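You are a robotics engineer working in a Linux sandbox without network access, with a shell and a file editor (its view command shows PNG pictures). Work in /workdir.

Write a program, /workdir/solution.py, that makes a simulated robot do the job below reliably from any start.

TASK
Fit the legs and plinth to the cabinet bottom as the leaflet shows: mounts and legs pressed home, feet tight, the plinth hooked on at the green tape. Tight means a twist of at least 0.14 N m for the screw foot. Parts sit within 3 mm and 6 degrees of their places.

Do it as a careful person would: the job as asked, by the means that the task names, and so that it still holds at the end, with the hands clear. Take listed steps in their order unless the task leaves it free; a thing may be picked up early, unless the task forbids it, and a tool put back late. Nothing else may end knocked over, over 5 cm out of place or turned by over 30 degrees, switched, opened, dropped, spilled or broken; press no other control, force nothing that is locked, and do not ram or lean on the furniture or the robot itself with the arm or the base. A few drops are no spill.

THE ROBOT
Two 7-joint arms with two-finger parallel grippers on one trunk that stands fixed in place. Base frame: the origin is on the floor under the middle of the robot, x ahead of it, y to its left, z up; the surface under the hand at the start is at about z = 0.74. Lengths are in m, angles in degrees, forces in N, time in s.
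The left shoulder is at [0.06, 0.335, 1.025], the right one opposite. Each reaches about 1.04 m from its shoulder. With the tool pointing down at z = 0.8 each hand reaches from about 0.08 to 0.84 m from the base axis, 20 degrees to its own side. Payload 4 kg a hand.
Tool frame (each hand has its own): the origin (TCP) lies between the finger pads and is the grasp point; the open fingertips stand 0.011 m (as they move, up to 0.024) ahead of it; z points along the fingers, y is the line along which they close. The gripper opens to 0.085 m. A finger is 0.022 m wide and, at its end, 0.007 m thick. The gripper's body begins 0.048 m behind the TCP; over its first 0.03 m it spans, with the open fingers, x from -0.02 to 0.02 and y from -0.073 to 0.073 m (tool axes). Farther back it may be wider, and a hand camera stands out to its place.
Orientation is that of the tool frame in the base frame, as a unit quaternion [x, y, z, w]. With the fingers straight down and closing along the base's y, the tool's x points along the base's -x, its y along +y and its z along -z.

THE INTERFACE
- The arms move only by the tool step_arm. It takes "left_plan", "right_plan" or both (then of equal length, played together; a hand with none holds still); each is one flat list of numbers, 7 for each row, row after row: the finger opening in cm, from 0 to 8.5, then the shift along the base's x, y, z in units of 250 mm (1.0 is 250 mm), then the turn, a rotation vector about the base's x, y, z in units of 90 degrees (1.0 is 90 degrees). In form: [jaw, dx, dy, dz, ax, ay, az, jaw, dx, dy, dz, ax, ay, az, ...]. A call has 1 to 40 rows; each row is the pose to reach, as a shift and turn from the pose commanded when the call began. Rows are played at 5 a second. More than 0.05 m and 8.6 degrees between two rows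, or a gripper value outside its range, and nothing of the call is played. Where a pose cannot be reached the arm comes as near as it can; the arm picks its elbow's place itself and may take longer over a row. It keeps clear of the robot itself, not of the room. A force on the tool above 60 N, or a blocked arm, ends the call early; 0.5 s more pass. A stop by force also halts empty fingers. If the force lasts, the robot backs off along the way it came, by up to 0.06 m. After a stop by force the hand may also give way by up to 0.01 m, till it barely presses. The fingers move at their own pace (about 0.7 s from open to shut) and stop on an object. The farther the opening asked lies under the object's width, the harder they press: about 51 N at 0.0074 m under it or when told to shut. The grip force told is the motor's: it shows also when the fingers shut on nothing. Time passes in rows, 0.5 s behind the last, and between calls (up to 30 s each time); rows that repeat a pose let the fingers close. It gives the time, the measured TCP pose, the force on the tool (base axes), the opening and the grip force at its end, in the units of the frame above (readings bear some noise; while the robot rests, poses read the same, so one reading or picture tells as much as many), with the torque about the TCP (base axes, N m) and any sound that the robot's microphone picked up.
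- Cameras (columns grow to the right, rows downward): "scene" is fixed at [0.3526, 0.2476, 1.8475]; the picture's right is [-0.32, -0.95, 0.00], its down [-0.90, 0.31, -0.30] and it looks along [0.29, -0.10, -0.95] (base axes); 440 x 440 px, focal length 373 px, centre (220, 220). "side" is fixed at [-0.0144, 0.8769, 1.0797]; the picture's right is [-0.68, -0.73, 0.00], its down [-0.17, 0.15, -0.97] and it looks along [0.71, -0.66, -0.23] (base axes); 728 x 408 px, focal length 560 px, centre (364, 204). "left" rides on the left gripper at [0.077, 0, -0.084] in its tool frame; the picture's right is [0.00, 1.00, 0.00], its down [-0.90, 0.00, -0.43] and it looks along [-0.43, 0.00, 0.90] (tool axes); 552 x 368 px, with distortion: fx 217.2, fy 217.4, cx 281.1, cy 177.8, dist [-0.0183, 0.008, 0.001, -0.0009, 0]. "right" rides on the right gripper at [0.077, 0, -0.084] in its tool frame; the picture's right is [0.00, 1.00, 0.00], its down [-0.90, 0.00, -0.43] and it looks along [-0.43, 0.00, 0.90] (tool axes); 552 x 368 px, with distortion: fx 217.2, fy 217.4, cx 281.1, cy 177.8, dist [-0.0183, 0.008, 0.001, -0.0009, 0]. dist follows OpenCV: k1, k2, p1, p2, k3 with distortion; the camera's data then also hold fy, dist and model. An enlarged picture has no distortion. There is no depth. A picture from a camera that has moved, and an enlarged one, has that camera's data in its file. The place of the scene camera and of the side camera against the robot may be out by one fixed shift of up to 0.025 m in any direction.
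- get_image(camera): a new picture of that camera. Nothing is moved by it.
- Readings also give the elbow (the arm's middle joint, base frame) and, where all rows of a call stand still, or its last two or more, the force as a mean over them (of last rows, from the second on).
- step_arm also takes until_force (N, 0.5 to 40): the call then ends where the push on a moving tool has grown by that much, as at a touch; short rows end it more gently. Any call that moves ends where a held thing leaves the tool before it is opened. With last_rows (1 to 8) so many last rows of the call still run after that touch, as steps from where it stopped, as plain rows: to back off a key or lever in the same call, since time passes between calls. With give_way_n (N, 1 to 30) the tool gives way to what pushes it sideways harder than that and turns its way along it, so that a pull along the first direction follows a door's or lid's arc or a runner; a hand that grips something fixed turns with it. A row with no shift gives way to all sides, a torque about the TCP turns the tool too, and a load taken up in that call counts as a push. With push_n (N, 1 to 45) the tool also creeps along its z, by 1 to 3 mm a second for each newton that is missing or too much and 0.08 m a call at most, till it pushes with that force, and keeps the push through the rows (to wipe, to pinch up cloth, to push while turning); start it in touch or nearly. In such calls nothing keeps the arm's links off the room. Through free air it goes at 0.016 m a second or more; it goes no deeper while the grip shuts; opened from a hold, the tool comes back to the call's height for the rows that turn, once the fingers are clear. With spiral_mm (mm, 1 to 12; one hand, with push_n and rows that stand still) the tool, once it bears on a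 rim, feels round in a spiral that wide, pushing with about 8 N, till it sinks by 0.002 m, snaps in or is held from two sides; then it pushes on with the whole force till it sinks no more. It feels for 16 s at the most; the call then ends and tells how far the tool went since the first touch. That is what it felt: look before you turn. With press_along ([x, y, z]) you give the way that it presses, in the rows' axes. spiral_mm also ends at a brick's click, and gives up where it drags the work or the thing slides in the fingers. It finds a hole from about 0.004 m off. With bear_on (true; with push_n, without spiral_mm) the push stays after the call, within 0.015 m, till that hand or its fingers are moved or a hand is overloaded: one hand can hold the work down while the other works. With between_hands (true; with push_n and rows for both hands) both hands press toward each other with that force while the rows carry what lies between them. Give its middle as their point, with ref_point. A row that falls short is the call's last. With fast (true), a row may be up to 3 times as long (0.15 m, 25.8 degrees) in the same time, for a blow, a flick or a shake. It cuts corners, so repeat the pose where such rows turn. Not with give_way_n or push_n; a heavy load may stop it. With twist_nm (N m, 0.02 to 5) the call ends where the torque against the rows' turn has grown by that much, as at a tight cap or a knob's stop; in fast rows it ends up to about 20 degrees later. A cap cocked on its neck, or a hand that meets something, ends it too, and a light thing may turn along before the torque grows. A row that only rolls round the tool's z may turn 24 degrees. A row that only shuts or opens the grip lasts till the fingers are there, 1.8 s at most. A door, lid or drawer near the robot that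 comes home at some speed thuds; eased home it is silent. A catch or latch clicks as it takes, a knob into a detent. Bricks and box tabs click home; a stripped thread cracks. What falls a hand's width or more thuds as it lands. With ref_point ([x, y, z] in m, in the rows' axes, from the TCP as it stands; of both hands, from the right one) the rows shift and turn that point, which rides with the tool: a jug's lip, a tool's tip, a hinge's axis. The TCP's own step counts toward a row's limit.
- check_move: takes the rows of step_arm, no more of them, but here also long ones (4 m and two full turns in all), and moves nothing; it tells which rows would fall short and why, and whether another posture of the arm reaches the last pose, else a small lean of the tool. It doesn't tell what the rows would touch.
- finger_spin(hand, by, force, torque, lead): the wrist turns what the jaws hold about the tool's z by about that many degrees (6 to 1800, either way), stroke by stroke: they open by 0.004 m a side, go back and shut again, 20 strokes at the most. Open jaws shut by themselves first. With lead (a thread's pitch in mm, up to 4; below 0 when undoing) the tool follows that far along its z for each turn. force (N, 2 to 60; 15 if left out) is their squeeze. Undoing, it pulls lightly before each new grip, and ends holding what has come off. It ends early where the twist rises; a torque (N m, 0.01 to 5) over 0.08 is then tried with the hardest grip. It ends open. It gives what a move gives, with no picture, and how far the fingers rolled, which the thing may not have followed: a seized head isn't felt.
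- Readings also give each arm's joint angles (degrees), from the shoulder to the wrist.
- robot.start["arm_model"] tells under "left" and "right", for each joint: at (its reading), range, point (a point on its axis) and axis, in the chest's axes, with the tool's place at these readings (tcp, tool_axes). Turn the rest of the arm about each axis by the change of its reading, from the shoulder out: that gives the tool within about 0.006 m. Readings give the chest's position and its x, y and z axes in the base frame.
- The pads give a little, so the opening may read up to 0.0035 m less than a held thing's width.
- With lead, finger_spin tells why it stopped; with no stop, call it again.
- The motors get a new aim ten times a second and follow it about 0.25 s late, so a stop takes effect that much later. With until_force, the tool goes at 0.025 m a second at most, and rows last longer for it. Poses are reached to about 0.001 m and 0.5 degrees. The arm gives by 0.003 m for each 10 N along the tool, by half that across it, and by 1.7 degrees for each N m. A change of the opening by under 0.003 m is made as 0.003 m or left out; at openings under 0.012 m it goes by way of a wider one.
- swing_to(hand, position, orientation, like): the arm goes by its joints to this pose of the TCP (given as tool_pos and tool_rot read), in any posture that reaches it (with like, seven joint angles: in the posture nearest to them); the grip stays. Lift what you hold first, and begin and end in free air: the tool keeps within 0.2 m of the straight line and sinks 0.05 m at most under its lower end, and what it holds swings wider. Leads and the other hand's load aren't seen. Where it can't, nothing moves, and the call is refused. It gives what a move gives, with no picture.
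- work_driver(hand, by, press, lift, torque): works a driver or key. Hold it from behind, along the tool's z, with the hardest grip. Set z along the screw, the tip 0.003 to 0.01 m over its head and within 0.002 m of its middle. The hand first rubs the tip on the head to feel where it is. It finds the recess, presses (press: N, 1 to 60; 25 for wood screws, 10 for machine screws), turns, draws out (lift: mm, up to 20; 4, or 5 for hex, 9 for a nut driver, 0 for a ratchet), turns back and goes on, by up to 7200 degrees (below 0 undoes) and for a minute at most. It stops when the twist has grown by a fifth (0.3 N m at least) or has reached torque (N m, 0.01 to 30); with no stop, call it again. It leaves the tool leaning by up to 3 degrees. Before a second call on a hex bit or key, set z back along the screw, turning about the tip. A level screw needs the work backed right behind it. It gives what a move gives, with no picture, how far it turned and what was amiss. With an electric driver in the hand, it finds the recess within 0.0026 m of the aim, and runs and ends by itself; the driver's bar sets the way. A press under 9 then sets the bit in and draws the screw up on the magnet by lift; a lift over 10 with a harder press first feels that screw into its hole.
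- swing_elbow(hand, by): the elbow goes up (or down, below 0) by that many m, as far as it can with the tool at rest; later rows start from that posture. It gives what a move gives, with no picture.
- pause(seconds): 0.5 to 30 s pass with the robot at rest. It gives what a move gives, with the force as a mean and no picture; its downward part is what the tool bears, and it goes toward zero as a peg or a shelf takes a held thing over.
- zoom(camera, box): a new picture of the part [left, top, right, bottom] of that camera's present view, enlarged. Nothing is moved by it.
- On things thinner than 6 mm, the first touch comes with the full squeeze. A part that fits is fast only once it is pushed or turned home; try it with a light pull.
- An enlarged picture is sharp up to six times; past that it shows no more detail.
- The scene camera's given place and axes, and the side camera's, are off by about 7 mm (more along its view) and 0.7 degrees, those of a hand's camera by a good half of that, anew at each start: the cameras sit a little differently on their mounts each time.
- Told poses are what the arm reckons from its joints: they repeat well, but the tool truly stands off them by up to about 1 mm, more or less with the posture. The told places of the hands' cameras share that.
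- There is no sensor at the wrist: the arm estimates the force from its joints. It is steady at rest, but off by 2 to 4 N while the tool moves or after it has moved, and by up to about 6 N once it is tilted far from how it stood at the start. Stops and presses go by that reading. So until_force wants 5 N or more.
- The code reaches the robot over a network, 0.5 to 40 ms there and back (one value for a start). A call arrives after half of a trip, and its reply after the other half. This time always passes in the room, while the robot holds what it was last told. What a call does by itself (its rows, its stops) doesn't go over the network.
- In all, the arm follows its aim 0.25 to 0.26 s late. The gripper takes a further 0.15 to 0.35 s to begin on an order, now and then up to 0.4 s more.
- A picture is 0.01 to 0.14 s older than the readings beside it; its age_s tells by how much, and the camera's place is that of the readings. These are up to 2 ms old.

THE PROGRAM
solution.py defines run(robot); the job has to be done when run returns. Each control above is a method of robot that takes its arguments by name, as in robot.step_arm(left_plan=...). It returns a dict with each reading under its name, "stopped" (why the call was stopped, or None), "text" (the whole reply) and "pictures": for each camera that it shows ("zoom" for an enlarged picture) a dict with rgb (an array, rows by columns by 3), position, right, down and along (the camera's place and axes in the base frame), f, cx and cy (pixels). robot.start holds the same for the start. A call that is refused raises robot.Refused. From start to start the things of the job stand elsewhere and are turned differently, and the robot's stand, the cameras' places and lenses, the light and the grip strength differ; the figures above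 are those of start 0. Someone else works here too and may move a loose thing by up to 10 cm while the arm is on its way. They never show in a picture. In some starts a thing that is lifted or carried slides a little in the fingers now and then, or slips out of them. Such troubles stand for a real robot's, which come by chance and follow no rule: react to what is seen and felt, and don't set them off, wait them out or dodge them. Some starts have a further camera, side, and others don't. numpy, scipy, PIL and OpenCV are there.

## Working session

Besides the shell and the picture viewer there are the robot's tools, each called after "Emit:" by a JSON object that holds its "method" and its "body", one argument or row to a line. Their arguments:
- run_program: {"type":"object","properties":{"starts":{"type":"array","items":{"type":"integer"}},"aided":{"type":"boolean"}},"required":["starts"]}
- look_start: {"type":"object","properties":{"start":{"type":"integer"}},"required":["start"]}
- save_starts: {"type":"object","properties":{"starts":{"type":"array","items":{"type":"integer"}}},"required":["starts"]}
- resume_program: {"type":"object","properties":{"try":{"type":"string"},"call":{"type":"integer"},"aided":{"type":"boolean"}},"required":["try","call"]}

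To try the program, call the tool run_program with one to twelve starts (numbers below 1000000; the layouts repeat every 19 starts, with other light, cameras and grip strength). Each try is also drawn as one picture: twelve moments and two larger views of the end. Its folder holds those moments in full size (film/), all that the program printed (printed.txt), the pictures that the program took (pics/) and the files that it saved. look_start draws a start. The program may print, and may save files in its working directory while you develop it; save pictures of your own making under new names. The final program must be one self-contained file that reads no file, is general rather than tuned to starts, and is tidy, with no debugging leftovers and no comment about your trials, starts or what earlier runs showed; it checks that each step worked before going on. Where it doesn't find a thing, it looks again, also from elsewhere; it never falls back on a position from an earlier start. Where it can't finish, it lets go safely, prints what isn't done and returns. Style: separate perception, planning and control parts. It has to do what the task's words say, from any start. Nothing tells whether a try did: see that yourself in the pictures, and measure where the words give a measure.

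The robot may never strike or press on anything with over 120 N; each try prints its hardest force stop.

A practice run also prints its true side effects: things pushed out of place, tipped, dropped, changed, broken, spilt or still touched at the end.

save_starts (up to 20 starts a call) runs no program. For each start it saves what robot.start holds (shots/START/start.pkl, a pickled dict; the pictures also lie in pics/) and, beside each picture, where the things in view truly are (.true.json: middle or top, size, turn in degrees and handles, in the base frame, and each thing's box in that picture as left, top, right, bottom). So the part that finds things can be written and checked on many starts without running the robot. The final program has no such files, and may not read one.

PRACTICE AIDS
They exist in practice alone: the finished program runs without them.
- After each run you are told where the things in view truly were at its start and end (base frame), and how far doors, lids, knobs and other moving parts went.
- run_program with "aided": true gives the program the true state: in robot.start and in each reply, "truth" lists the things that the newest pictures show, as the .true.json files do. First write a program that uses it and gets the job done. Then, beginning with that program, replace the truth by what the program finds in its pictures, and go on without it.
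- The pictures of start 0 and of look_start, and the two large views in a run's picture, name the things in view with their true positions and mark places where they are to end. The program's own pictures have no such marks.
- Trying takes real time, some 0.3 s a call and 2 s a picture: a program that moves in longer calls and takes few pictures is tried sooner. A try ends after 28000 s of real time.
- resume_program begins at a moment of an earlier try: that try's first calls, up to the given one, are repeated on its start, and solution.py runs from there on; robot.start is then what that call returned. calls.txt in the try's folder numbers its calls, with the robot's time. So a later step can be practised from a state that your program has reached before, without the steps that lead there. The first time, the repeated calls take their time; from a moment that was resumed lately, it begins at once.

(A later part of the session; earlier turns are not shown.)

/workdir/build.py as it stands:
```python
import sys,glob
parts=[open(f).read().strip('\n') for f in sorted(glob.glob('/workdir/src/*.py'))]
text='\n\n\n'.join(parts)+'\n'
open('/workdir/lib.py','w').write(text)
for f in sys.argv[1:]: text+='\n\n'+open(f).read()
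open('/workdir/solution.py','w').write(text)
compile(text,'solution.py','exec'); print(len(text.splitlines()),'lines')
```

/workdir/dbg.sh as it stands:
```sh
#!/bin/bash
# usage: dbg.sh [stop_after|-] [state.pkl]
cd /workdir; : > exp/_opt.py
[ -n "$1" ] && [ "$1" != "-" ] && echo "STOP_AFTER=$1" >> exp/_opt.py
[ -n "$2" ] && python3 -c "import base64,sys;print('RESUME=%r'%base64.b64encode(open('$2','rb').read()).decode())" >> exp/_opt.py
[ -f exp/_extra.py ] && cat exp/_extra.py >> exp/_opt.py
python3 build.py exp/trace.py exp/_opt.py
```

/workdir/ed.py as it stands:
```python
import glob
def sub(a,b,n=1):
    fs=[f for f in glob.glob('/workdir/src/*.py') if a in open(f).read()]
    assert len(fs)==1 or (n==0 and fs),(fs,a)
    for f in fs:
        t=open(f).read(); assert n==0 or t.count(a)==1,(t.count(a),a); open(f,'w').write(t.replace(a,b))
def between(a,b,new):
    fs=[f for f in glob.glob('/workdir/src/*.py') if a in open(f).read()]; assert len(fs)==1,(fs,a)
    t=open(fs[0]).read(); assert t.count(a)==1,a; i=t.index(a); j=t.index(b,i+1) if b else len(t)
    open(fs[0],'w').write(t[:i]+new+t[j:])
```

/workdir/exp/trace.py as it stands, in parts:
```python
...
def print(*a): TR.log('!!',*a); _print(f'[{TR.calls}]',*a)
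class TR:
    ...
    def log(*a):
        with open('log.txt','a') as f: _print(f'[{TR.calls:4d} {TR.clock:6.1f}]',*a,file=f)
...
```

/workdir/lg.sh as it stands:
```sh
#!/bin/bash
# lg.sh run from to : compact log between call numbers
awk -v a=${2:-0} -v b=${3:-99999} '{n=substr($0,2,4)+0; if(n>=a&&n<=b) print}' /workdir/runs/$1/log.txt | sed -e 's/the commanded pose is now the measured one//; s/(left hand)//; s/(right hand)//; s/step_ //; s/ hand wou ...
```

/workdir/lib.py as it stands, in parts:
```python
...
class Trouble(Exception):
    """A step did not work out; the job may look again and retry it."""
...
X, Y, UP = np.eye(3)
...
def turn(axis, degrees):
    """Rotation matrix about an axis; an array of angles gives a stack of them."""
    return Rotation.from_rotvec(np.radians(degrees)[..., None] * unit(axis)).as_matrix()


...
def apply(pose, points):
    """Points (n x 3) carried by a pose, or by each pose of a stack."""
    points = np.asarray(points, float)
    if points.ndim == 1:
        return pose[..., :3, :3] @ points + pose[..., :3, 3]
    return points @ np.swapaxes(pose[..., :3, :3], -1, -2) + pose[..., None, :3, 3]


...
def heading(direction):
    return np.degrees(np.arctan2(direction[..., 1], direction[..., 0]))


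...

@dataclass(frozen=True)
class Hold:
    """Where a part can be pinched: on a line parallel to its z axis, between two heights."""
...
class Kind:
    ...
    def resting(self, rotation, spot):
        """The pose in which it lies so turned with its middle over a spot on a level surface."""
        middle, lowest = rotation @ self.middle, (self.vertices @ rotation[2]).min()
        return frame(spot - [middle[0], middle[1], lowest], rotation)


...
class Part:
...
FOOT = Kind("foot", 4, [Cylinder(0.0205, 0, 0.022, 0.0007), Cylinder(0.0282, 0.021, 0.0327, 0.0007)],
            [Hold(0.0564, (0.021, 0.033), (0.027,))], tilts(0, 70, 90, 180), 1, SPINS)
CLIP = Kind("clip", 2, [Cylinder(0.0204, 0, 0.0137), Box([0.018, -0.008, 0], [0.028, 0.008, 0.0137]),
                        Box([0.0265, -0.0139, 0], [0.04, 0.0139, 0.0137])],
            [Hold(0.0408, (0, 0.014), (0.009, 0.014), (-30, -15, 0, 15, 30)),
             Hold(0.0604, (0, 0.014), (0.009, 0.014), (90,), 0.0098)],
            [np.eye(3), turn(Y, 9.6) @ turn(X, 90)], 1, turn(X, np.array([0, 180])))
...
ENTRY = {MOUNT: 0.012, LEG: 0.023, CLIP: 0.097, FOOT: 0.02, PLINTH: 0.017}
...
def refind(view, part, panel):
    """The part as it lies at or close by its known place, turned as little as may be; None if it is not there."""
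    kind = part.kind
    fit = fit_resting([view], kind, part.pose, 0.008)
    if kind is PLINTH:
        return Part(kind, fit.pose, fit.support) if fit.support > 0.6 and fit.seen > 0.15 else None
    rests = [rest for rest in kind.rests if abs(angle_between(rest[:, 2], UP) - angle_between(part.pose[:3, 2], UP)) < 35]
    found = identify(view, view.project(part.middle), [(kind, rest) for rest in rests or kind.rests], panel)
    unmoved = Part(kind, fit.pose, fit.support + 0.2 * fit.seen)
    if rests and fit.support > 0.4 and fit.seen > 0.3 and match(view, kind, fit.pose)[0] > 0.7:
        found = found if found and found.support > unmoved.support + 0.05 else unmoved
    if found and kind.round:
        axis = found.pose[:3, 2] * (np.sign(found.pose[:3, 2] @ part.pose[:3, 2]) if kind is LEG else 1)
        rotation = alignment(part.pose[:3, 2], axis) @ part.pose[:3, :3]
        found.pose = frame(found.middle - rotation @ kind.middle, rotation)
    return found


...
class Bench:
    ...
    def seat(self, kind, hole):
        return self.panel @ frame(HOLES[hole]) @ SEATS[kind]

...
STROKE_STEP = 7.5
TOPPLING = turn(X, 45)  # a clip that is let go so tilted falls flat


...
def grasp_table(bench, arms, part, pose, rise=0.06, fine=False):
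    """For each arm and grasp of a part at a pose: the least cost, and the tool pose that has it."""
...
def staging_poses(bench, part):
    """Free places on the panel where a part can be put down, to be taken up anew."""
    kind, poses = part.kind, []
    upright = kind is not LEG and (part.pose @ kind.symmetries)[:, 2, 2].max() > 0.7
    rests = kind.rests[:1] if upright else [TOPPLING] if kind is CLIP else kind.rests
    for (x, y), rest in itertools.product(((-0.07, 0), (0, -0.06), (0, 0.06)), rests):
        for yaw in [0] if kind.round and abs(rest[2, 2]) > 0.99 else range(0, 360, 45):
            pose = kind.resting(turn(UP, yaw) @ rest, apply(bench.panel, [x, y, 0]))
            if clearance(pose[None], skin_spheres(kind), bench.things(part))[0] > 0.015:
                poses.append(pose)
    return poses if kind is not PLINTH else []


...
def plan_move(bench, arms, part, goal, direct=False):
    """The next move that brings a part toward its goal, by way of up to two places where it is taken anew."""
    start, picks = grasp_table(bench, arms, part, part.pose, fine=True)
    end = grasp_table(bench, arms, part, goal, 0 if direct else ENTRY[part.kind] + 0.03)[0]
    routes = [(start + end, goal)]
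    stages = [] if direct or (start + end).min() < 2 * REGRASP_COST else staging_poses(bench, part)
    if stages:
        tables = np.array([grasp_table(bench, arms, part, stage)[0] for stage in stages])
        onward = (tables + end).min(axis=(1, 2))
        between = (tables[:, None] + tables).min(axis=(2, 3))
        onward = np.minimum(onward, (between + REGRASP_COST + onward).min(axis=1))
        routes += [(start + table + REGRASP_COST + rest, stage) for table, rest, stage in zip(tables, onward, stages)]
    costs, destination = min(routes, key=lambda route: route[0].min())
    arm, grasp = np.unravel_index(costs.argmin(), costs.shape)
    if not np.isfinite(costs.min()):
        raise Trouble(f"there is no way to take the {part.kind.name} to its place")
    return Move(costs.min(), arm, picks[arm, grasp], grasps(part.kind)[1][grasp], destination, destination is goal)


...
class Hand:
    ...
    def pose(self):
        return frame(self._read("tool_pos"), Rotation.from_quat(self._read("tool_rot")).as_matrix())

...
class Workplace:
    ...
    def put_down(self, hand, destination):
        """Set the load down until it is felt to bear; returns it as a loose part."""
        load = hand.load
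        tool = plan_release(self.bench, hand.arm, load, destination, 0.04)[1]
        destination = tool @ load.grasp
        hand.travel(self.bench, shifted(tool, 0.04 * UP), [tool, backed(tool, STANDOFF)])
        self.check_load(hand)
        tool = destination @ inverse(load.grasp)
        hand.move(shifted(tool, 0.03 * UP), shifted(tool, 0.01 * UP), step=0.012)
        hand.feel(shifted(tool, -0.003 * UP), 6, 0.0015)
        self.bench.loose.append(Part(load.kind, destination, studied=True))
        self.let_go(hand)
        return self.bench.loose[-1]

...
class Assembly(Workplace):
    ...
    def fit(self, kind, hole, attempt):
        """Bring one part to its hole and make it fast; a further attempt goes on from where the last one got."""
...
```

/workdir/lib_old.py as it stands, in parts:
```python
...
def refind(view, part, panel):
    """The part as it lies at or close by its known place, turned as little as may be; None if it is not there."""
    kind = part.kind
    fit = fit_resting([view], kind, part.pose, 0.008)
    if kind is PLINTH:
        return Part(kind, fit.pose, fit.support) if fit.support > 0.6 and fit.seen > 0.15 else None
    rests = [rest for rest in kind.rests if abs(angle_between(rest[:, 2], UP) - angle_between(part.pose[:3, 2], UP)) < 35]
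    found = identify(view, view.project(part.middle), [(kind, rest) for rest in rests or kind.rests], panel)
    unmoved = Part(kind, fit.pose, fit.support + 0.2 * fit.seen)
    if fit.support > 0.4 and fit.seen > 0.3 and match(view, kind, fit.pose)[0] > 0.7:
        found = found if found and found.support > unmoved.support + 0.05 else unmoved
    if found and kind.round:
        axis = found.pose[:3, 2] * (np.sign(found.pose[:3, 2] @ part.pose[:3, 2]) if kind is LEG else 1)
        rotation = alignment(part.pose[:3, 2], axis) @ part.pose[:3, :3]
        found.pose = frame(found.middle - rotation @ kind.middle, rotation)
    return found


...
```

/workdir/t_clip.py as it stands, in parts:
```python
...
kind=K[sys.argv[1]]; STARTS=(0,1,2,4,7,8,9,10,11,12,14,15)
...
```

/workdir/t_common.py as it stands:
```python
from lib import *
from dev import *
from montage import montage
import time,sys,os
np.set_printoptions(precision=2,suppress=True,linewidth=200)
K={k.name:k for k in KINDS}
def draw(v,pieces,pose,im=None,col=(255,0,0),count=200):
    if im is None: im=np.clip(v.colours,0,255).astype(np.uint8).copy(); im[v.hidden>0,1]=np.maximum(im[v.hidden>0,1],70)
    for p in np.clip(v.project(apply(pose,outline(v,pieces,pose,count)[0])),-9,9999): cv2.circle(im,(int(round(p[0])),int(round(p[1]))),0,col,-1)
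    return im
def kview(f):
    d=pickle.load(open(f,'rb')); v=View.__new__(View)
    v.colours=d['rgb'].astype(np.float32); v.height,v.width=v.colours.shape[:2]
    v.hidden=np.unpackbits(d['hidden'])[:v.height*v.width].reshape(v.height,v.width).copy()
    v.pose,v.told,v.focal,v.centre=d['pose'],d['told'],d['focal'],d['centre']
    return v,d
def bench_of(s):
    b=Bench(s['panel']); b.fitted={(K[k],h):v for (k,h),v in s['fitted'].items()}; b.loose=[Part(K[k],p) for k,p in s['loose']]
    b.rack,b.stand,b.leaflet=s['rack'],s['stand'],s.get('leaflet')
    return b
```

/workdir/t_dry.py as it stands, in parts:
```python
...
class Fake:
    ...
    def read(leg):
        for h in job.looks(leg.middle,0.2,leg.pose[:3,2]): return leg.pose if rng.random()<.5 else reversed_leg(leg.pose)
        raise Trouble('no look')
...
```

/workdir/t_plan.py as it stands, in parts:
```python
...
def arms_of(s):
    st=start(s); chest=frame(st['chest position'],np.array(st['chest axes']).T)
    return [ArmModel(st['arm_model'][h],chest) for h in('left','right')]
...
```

```bash
cd /workdir && cat > t_dbg.py <<'E'
from t_plan import *
np.set_printoptions(precision=3,suppress=True,linewidth=200)
s,f=8,'runs/018_start8/state0475.pkl'
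st=pickle.load(open(f,'rb')); b=bench_of(st); arms=arms_of(s)
p=[p for p in b.loose if p.kind is CLIP][0]; print(p.pose)
S=staging_poses(b,p); print(len(S))
start=grasp_table(b,arms,p,p.pose,fine=True)[0]; end=grasp_table(b,arms,p,b.seat(CLIP,0),ENTRY[CLIP]+.03)[0]
T=[grasp_table(b,arms,p,x)[0] for x in S]
print('start',np.isfinite(start).sum(axis=1),'stage',[int(np.isfinite(t).sum()) for t in T],'both',[int(np.isfinite(start+t).sum()) for t in T],[int(np.isfinite(end+t).sum()) for t in T])
E
python3 t_dbg.py
```

```text
[[-0.902 -0.153  0.405  0.594]
 [ 0.399  0.067  0.915  0.164]
 [-0.167  0.986  0.     0.777]
 [ 0.     0.     0.     1.   ]]
24
start [54 24] stage [64, 75, 116, 165, 72, 84, 113, 129, 104, 66, 120, 64, 94, 68, 82, 26, 92, 40, 50, 106, 119, 26, 82, 96] both [29, 35, 58, 73, 27, 29, 18, 29, 51, 51, 73, 18, 26, 18, 18, 18, 26, 18, 26, 73, 73, 18, 18, 18] [0, 0, 11, 18, 0, 0, 0, 0, 0, 0, 0, 0, 0, 0, 0, 0, 0, 0, 0, 0, 0, 0, 0, 0]
```

```bash
cd /workdir && cat > e.py <<'E'
from ed import *
sub('''        onward = (tables + end).min(axis=(1, 2))
        between = (tables[:, None] + tables).min(axis=(2, 3))
''','''        retakes = np.array([table if settled(part.kind, stage) is stage else grasp_table(bench, arms, part, settled(part.kind, stage))[0]
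                            for stage, table in zip(stages, tables)])
        onward = (retakes + end).min(axis=(1, 2))
        between = (retakes[:, None] + tables).min(axis=(2, 3))
''')
sub('''@dataclass
class Move:''','''def settled(kind, pose):
    """The pose in which a part ends that is let go on a level surface: a tilted clip falls flat."""
    if kind is not CLIP or abs(pose[2, 2]) > 0.9:
        return pose
    spot = np.append(apply(pose, kind.middle)[:2], apply(pose, kind.vertices)[:, 2].min())
    return kind.resting(turn(UP, heading(pose[:3, 0])), spot)


@dataclass
class Move:''')
sub("TOPPLING = turn(X, 45)  # a clip that is let go so tilted falls flat\n","")
sub("[TOPPLING] if kind is CLIP","[turn(X, 45)] if kind is CLIP")
sub("    if rests and fit.support > 0.4 and","    if fit.support > 0.4 and")
sub("Part(load.kind, destination, studied=True)","Part(load.kind, settled(load.kind, destination), studied=True)")
E
python3 e.py && python3 build.py && export OMP_NUM_THREADS=1 OPENBLAS_NUM_THREADS=1 && python3 t_clip.py clip 1 4
```

```text
2150 lines
860
rest 1 fail 5 of 48 direct 0 mean cost 4.47 cpu 1.6
[(1, 7, 0.56, 0.49, 0), (8, 34, 0.57, -0.12, 0), (9, 36, 0.67, -0.24, 0), (10, 40, 0.72, -0.25, 0), (14, 59, 0.63, -0.02, 0)]
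```

```bash
cd /workdir && cat > exp/_extra.py <<'E'
_pm=plan_move; _seen=set()
def plan_move(b,arms,part,goal,**k):
    if not k and part.kind not in _seen:
        _seen.add(part.kind); raise Trouble('forced drag')
    return _pm(b,arms,part,goal,**k)
STEPS=STEPS[:3]+((FOOT,(1,)),)
E
./dbg.sh - runs/018_start14/state0535.pkl
```

```text
2306 lines
```

Emit:
{"method": "resume_program", "body": {
  "try": "018_start14",
  "call": 535,
  "aided": true
}}

```text
start 14: the program ran to its end; ended at 1065 s after 157 calls; force stops 0; side effects: none; picture: runs/021_start14/film.png
truly, at the start (base frame, m): cabinet bottom panel middle [0.655, 0.105, 0.749], turned -89.0 degrees; plinth clip middle [0.643, -0.268, 0.747], turned 41.0 degrees; plinth clip middle [0.903, -0.215, 0.747], turned -123.0 degrees; plinth board middle [0.64, -0.339, 0.808], turned -90.0 degrees; leg mount middle [0.459, 0.406, 0.76], turned 104.0 degrees; cabinet leg middle [0.493, 0.602, 0.756], turned 148.0 degrees; screw foot middle [0.451, -0.031, 0.756], turned -57.0 degrees; leg mount middle [0.596, 0.39, 0.764], turned -90.0 degrees; cabinet leg middle [0.579, 0.473, 0.756], turned 158.0 degrees; screw foot middle [0.592, -0.464, 0.756], turned -91.0 degrees; leg mount middle [0.695, 0.478, 0.76], turned 26.0 degrees; cabinet leg middle [0.637, 0.607, 0.756], turned -174.0 degrees; screw foot middle [0.691, -0.178, 0.756], turned 151.0 degrees; leg mount middle [0.805, 0.448, 0.76], turned 131.0 degrees; cabinet leg middle [0.829, 0.582, 0.756], turned -67.0 degrees; screw foot middle [0.503, -0.185, 0.756], turned -148.0 degrees
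truly, at the end (base frame, m): cabinet bottom panel middle [0.659, 0.105, 0.749], turned -90.0 degrees; plinth clip middle [0.745, -0.059, 0.793], turned -83.0 degrees; plinth clip middle [0.575, -0.06, 0.793], turned -85.0 degrees; plinth board middle [0.64, -0.339, 0.808], turned -90.0 degrees; leg mount middle [0.744, -0.05, 0.766], turned 94.0 degrees; cabinet leg middle [0.744, -0.05, 0.823], turned 90.0 degrees; screw foot middle [0.451, -0.031, 0.756], turned -57.0 degrees; leg mount middle [0.574, 0.26, 0.766], turned 6.0 degrees; cabinet leg middle [0.574, -0.05, 0.823], turned 90.0 degrees; screw foot middle [0.592, -0.464, 0.756], turned -91.0 degrees; leg mount middle [0.744, 0.26, 0.766], turned -34.0 degrees; cabinet leg middle [0.744, 0.26, 0.823], turned 107.0 degrees; screw foot middle [0.744, -0.05, 0.88], turned 152.0 degrees; leg mount middle [0.574, -0.05, 0.766], turned 57.0 degrees; cabinet leg middle [0.574, 0.26, 0.823], turned 79.0 degrees; screw foot middle [0.503, -0.185, 0.756], turned -148.0 degrees
[548] Trouble: forced drag.
[598] Trouble: forced drag.
```

```bash
cd /workdir && W=220 ./lg.sh 021_start14 | head -90
```

```text
[ 535 0.0] === clip 0 attempt 0
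[ 540 0.0] survey panel err [-0.1 -0.3 -0.2] yaw 0.92/1.0 loose p c f f f f missing [0, 0, 0, 0, 0] leaflet True rack True
[ 545 803.3] r {'until_force': 6} [ 905.9 -207.6 770.1] F [-0.5, 0.8, -0.1] M [0.11, -0.14, -0.19] w 0.0 | in row 17 : the force on the tool changed by as much as was asked; the commanded pose now lies on the row's li | 
[ 546 806.2] r {'push_n': 10} [ 870.5 -193.8 766.7] F [4.2, -3.1, 9.3] M [0.2, -0.27, -0.24] w 0.0 | | 
[ 548 808.6] !! Trouble: forced drag.
[ 550 812.6] === clip 0 attempt 1
[ 558 819.2] survey panel err [-0.1 -0.2 -0.2] yaw 0.92/1.0 loose p c f f f f missing [0, 0, 0, 0, 0] leaflet True rack True
[ 558 819.2] plan clip [ 873.7 -189.9 746.6] R cost 3.8 lean 30 w 0.0408 final True cpu 1.0
[ 565 832.2] refind clip sup 1.19 moved [-0.3 0.1 0.7] err [0.3 0.5 0.3] tilt 0.0/0 yaw -96.5/-97.0
[ 572 842.3] held clip shift [ 0.1 0.2 -0.5] turn [0. 0. 0.4] err [0.2 0.5 0.3] tilt 0.6/0 yaw -89.2/-89.0 | before err [ 0.2 0.7 -0.2] tilt 0.4/0 yaw -88.9/-89.0
[ 573 842.3] sight 0 True [ 0.5 -0.1 -0. ] panel err [ 0.4 -0.3 -0.2] yaw 0.92/1.0
[ 575 852.2] r {'until_force': 7} [573.9 -56.3 811.6] F [-1.0, -0.5, 0.6] M [0.07, -0.18, -0.33] w 0.0408 | in row 35 : the force on the tool changed by as much as was asked; the commanded pose now lies on the row's li |
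[ 581 858.3] sight 0 True [-0.1 0.1 -0. ] panel err [ 0.3 -0.2 -0.2] yaw 0.92/1.0
[ 582 858.3] seated clip off [0. 0. 0.5] turn -0.1 err [-0.1 -0.4 0.1] tilt 0.0/0 yaw -89.1/-89.0
[ 582 858.3] === foot 1 attempt 0
[ 590 864.9] survey panel err [-0.1 -0.2 -0.2] yaw 0.92/1.0 loose p f f f f missing [0, 0, 0, 0, 0] leaflet True rack True
[ 595 878.2] r {'until_force': 6} [ 691.4 -178.2 797.2] F [-0.6, -1.5, 0.0] M [0.35, -0.15, -0.09] w 0.0 | in row 13 : the force on the tool changed by as much as was asked; the commanded pose now lies on the row's li | 
[ 596 881.1] r {'push_n': 10} [ 652.1 -194.6 797. ] F [-0.1, 0.9, 10.4] M [-0.04, 0.1, 0.02] w 0.0 | | 
[ 598 883.3] !! Trouble: forced drag.
[ 600 887.2] === foot 1 attempt 1
[ 608 893.8] survey panel err [-0.1 -0.2 -0.2] yaw 0.92/1.0 loose p f f f f missing [0, 0, 0, 0, 0] leaflet True rack True
[ 608 893.8] plan foot [ 648.9 -196.3 756.1] R cost 0.2 lean 15 w 0.0564 final True cpu 0.4
[ 613 903.7] refind foot sup 1.20 moved [0. 0.1 0.3] err [ 1. -0.3 0.4] tilt 0.0/0 yaw 8.4/151.0
[ 620 912.3] held foot shift [ 0.2 -0.9 -0.3] turn [ 0. -0. -0.] err [ 0.4 -0.6 0.4] tilt 0.3/0 yaw -113.9/152.0 | before err [ 0.6 -1.5 0. ] tilt 0.3/0 yaw -115.1/152.0
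[ 621 912.3] sight 1 True [ 0.5 -0.2 -0. ] panel err [ 0.3 -0.5 -0.2] yaw 0.92/1.0
[ 629 922.9] sight 1 True [-0.5 0.1 0. ] panel err [-0.2 -0.4 -0.2] yaw 0.92/1.0
[ 657 998.8] r {'twist_nm': 0.27} [742.8 -48.4 899.8] F [-0.3, -1.1, 0.4] M [0.33, -0.19, 0.03] w 0.0556 | in row 14 : the torque grew by the amount asked; | 
[ 657 998.8] twisted 95.6 of 359 True true 95 total 816 z 0.882
[ 670 1033.1] r {'twist_nm': 0.27} [745.2 -52.6 897.5] F [1.5, 0.1, 0.9] M [0.05, 0.25, 0.0] w 0.0556 | in row 3 : the torque grew by the amount asked; | 
[ 670 1033.1] twisted 6.6 of 44 True true 7 total 1042 z 0.88
[ 674 1041.1] r {'twist_nm': 0.27} [743.3 -51.8 896.6] F [1.5, -0.2, 0.2] M [0.13, 0.03, -0.02] w 0.0553 | in row 16 : the torque grew by the amount asked; | 
[ 674 1041.1] twisted 35.8 of 38 True true 36 total 1078 z 0.88
[ 678 1046.7] r {'twist_nm': 0.27} [744.8 -52.7 896.4] F [-0.2, 1.6, 0.2] M [-0.32, 0.18, -0.1] w 0.0556 | in row 2 : the torque grew by the amount asked; | 
[ 678 1046.7] twisted 0.4 of 2 True true 1 total 1079 z 0.88
[ 682 1051.1] r {'twist_nm': 0.27} [744.7 -52.4 896.4] F [-1.7, 1.0, -0.1] M [-0.19, 0.24, -0.02] w 0.0556 | in row 2 : the torque grew by the amount asked; | 
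[ 682 1051.1] twisted 0.4 of 2 True true 0 total 1079 z 0.88
[ 686 1055.7] r {'twist_nm': 0.27} [744.7 -52.4 896.7] F [-1.0, 0.7, -1.0] M [-0.05, 0.01, -0.02] w 0.0556 | in row 2 : the torque grew by the amount asked; | 
[ 686 1055.7] twisted 0.6 of 1 True true -0 total 1079 z 0.88
[ 691 1064.9] END
[ 692 1064.9] FINAL panel [659. 105. 758.] 0.00
[ 692 1064.9] FINAL mount 1 err [ 0. 0. -0.2] tilt 0.0/0 yaw 0.0/94.0
[ 692 1064.9] FINAL mount 3 err [ 0. 0. -0.2] tilt 0.0/0 yaw 0.0/-34.0
[ 692 1064.9] FINAL mount 0 err [ 0. 0. -0.2] tilt 0.0/0 yaw 0.0/57.0
[ 692 1064.9] FINAL mount 2 err [ 0. 0. -0.2] tilt 0.0/0 yaw 0.0/6.0
[ 692 1064.9] FINAL leg 1 err [0. 0. 0.] tilt 0.0/0 yaw 0.0/90.0
[ 692 1064.9] FINAL leg 3 err [0. 0. 0.] tilt 0.0/0 yaw 0.0/107.0
[ 692 1064.9] FINAL leg 0 err [0. 0. 0.] tilt 0.0/0 yaw 0.0/90.0
[ 692 1064.9] FINAL leg 2 err [0. 0. 0.] tilt 0.0/0 yaw 0.0/79.0
[ 692 1064.9] FINAL clip 1 err [-1. -0.8 -0.1] tilt 0.0/0 yaw -90.0/-83.0
[ 692 1064.9] FINAL clip 0 err [-1. 0.2 -0.1] tilt 0.0/0 yaw -90.0/-85.0
[ 692 1064.9] FINAL foot 1 err [ 0. 0. -0.7] tilt 0.0/0 yaw 0.0/152.0
```

```bash
cd /workdir && rm exp/_extra.py && ./dbg.sh 3 runs/018_start8/state0475.pkl
```

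```text
2301 lines
```

Emit:
{"method": "resume_program", "body": {
  "try": "018_start8",
  "call": 475,
  "aided": true
}}

```text
start 8: the program ran to its end; ended at 761 s after 46 calls; force stops 0; side effects: none; picture: runs/022_start8/film.png
truly, at the start (base frame, m): cabinet bottom panel middle [0.652, 0.237, 0.749], turned -89.0 degrees; plinth clip middle [0.56, -0.115, 0.747], turned 0.0 degrees; plinth clip middle [0.627, -0.316, 0.747], turned 66.0 degrees; plinth board middle [0.634, -0.203, 0.808], turned -92.0 degrees; leg mount middle [0.501, 0.524, 0.764], turned -86.0 degrees; cabinet leg middle [0.596, 0.711, 0.756], turned -134.0 degrees; screw foot middle [0.473, -0.098, 0.756], turned 49.0 degrees; leg mount middle [0.587, 0.53, 0.764], turned -86.0 degrees; cabinet leg middle [0.641, 0.696, 0.756], turned -145.0 degrees; screw foot middle [0.442, 0.001, 0.756], turned 98.0 degrees; leg mount middle [0.673, 0.536, 0.764], turned -86.0 degrees; cabinet leg middle [0.724, 0.653, 0.756], turned 44.0 degrees; screw foot middle [0.628, -0.043, 0.756], turned -100.0 degrees; leg mount middle [0.836, 0.624, 0.76], turned 30.0 degrees; cabinet leg middle [0.805, 0.742, 0.756], turned -30.0 degrees; screw foot middle [0.717, -0.05, 0.756], turned 18.0 degrees
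truly, at the end (base frame, m): cabinet bottom panel middle [0.652, 0.238, 0.749], turned -89.0 degrees; plinth clip middle [0.74, 0.075, 0.793], turned -89.0 degrees; plinth clip middle [0.571, 0.072, 0.793], turned -89.0 degrees; plinth board middle [0.634, -0.203, 0.808], turned -92.0 degrees; leg mount middle [0.734, 0.394, 0.766], turned -87.0 degrees; cabinet leg middle [0.564, 0.391, 0.823], turned 72.0 degrees; screw foot middle [0.473, -0.098, 0.756], turned 49.0 degrees; leg mount middle [0.74, 0.084, 0.766], turned 21.0 degrees; cabinet leg middle [0.57, 0.081, 0.823], turned 80.0 degrees; screw foot middle [0.442, 0.001, 0.756], turned 98.0 degrees; leg mount middle [0.57, 0.081, 0.766], turned -84.0 degrees; cabinet leg middle [0.734, 0.394, 0.823], turned 95.0 degrees; screw foot middle [0.628, -0.043, 0.756], turned -100.0 degrees; leg mount middle [0.564, 0.391, 0.766], turned -104.0 degrees; cabinet leg middle [0.74, 0.084, 0.823], turned -117.0 degrees; screw foot middle [0.717, -0.05, 0.756], turned 18.0 degrees
```

```bash
cd /workdir && W=220 ./lg.sh 022_start8 | head -60
```

```text
[ 475 0.0] === clip 0 attempt 0
[ 480 0.0] survey panel err [-0.2 -0.4 -1.3] yaw 1.17/1.0 loose p c f f f f missing [0, 0, 0, 0, 0] leaflet True rack True
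[ 480 0.0] plan clip [597. 170.1 777.1] L cost 3.3 lean 31 w 0.0604 final False cpu 1.7
[ 485 708.1] refind clip sup 1.17 moved [-22.6 7.1 1.2] err [-2.7 -1.7 -0.3] tilt 90.0/90 yaw -23.7/-24.0
[ 493 717.3] plan clip [574.4 177.2 778.3] L cost 1.5 lean 46 w 0.0604 final True cpu 0.1
[ 498 725.0] refind clip sup 1.20 moved [ 1.6 2.3 -0.3] err [-1.2 0.6 -0.7] tilt 90.0/90 yaw -24.0/-24.0
[ 506 737.0] held clip shift [ 1.2 -0.6 0.5] turn [-0. -0. -0.4] err [ 0.3 -1.7 0.2] tilt 179.7/180 yaw -88.4/-88.0 | before err [ 0.7 -1. 1.3] tilt 179.9/180 yaw -88.7/-88.0
[ 507 737.0] sight 0 True [ 1.2 -2. 0. ] panel err [ 1.1 -2.4 -1.3] yaw 1.17/1.0
[ 509 741.5] l {'until_force': 7} [563.8 69.1 878.8] F [1.7, -2.4, 1.4] M [0.41, 0.25, 0.28] w 0.0601 | in row 11 : the force on the tool changed by as much as was asked; the commanded pose now lies on the row's lin | 
[ 510 747.8] l {'push_n': 10, 'spiral_mm': 3} [562.9 69.1 803.3] F [-0.2, -2.1, 3.4] M [0.33, 0.14, 0.36] w 0.0601 | in row 5 : it sank and bears again, or is held from two sides; | the left tool went since the first tou
[ 516 755.1] sight 0 True [-1.9 2.4 -0. ] panel err [-0.8 -0. -1.3] yaw 1.17/1.0
[ 517 755.1] seated clip off [0. 0. 0.8] turn 0.3 err [-1.4 -0.5 -0.7] tilt 0.0/180 yaw -88.6/-89.0
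[ 520 761.2] END
[ 521 761.2] FINAL panel [652. 238. 758.] 1.09
[ 521 761.2] FINAL mount 1 err [-0.1 0.6 -0.2] tilt 0.0/0 yaw 0.0/21.0
[ 521 761.2] FINAL mount 3 err [ 0. 0.6 -0.2] tilt 0.0/0 yaw 0.0/-87.0
[ 521 761.2] FINAL mount 0 err [-0. 0.4 -0.2] tilt 0.0/0 yaw 0.0/-84.0
[ 521 761.2] FINAL mount 2 err [ 0.1 0.4 -0.2] tilt 0.0/0 yaw 0.0/-104.0
[ 521 761.2] FINAL leg 1 err [-0.1 0.6 0. ] tilt 0.0/0 yaw 0.0/-117.0
[ 521 761.2] FINAL leg 3 err [0. 0.6 0. ] tilt 0.0/0 yaw 0.0/95.0
[ 521 761.2] FINAL leg 0 err [-0. 0.4 0. ] tilt 0.0/0 yaw 0.0/80.0
[ 521 761.2] FINAL leg 2 err [0.1 0.4 0. ] tilt 0.0/0 yaw 0.0/72.0
[ 521 761.2] FINAL clip 1 err [ 0.1 -0.2 -0.1] tilt 0.0/0 yaw -88.9/-89.0
[ 521 761.2] FINAL clip 0 err [-0.9 -0.4 -0.1] tilt 0.0/180 yaw -88.9/-89.0
```

```bash
cd /workdir && ./dbg.sh && cat > sm.sh <<'E'
#!/bin/bash
# sm.sh run : per-start summary of a traced run
cd /workdir
for d in runs/$1_start*; do python3 - $d <<'P'
import sys,re,os
import numpy as np
d=sys.argv[1]; L=open(d+'/log.txt').read().split('\n') if os.path.exists(d+'/log.txt') else []
tr=[re.sub(r'\[ *(\d+) .*?\] !! (Trouble: )?',r'\1 ',l)[:70] for l in L if '!!' in l]
tot=[];cur=None
for l in L:
    if '=== foot' in l or '=== plinth' in l or 'END' in l:
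        if cur is not None: tot.append(cur)
        cur=None
    m=re.search(r'total (-?\d+)',l)
    if m: cur=int(m[1])
w=[]
for l in L:
    m=re.search(r'FINAL (\w+) (\d) err \[(.*?)\] tilt .*?/(\S+) yaw (\S+)/(\S+)',l)
    if m:
        e=np.linalg.norm([float(x) for x in m[3].split()]); a=0
        if m[1] in('clip','plinth'): a=abs((float(m[5])-float(m[6])+180)%360-180)
        w.append((m[1],e,a))
f=lambda ks:'%.1fmm/%.0f'%(max([e for k,e,a in w if k in ks],default=-1),max([a for k,e,a in w if k in ks],default=-1))
end=[l for l in L if 'END' in l]
print(d[5:],end[0][:13] if end else 'NO END','n',len(w),'base',f(('mount','leg','foot')),'clip',f(('clip',)),'plinth',f(('plinth',)),'feet',tot,*tr[:10],sep=' | ')
P
done
E
chmod +x sm.sh; ./sm.sh 018 | cut -c1-150 | head -3
```

```text
2299 lines
018_start0 | [ 846 1476.3] | n | 15 | base | 0.7mm/0 | clip | 0.3mm/2 | plinth | 1.0mm/1 | feet | [1085, 1080, 1078, 1079]
018_start1 | [ 841 1457.4] | n | 15 | base | 1.0mm/0 | clip | 0.9mm/2 | plinth | 2.0mm/0 | feet | [1074, 1080, 1062, 1080]
018_start10 | [ 960 1625.6] | n | 15 | base | 0.7mm/0 | clip | 0.7mm/0 | plinth | 0.8mm/1 | feet | [1077, 1080, 1081, 1070] | 129 the mount slipped ou
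```

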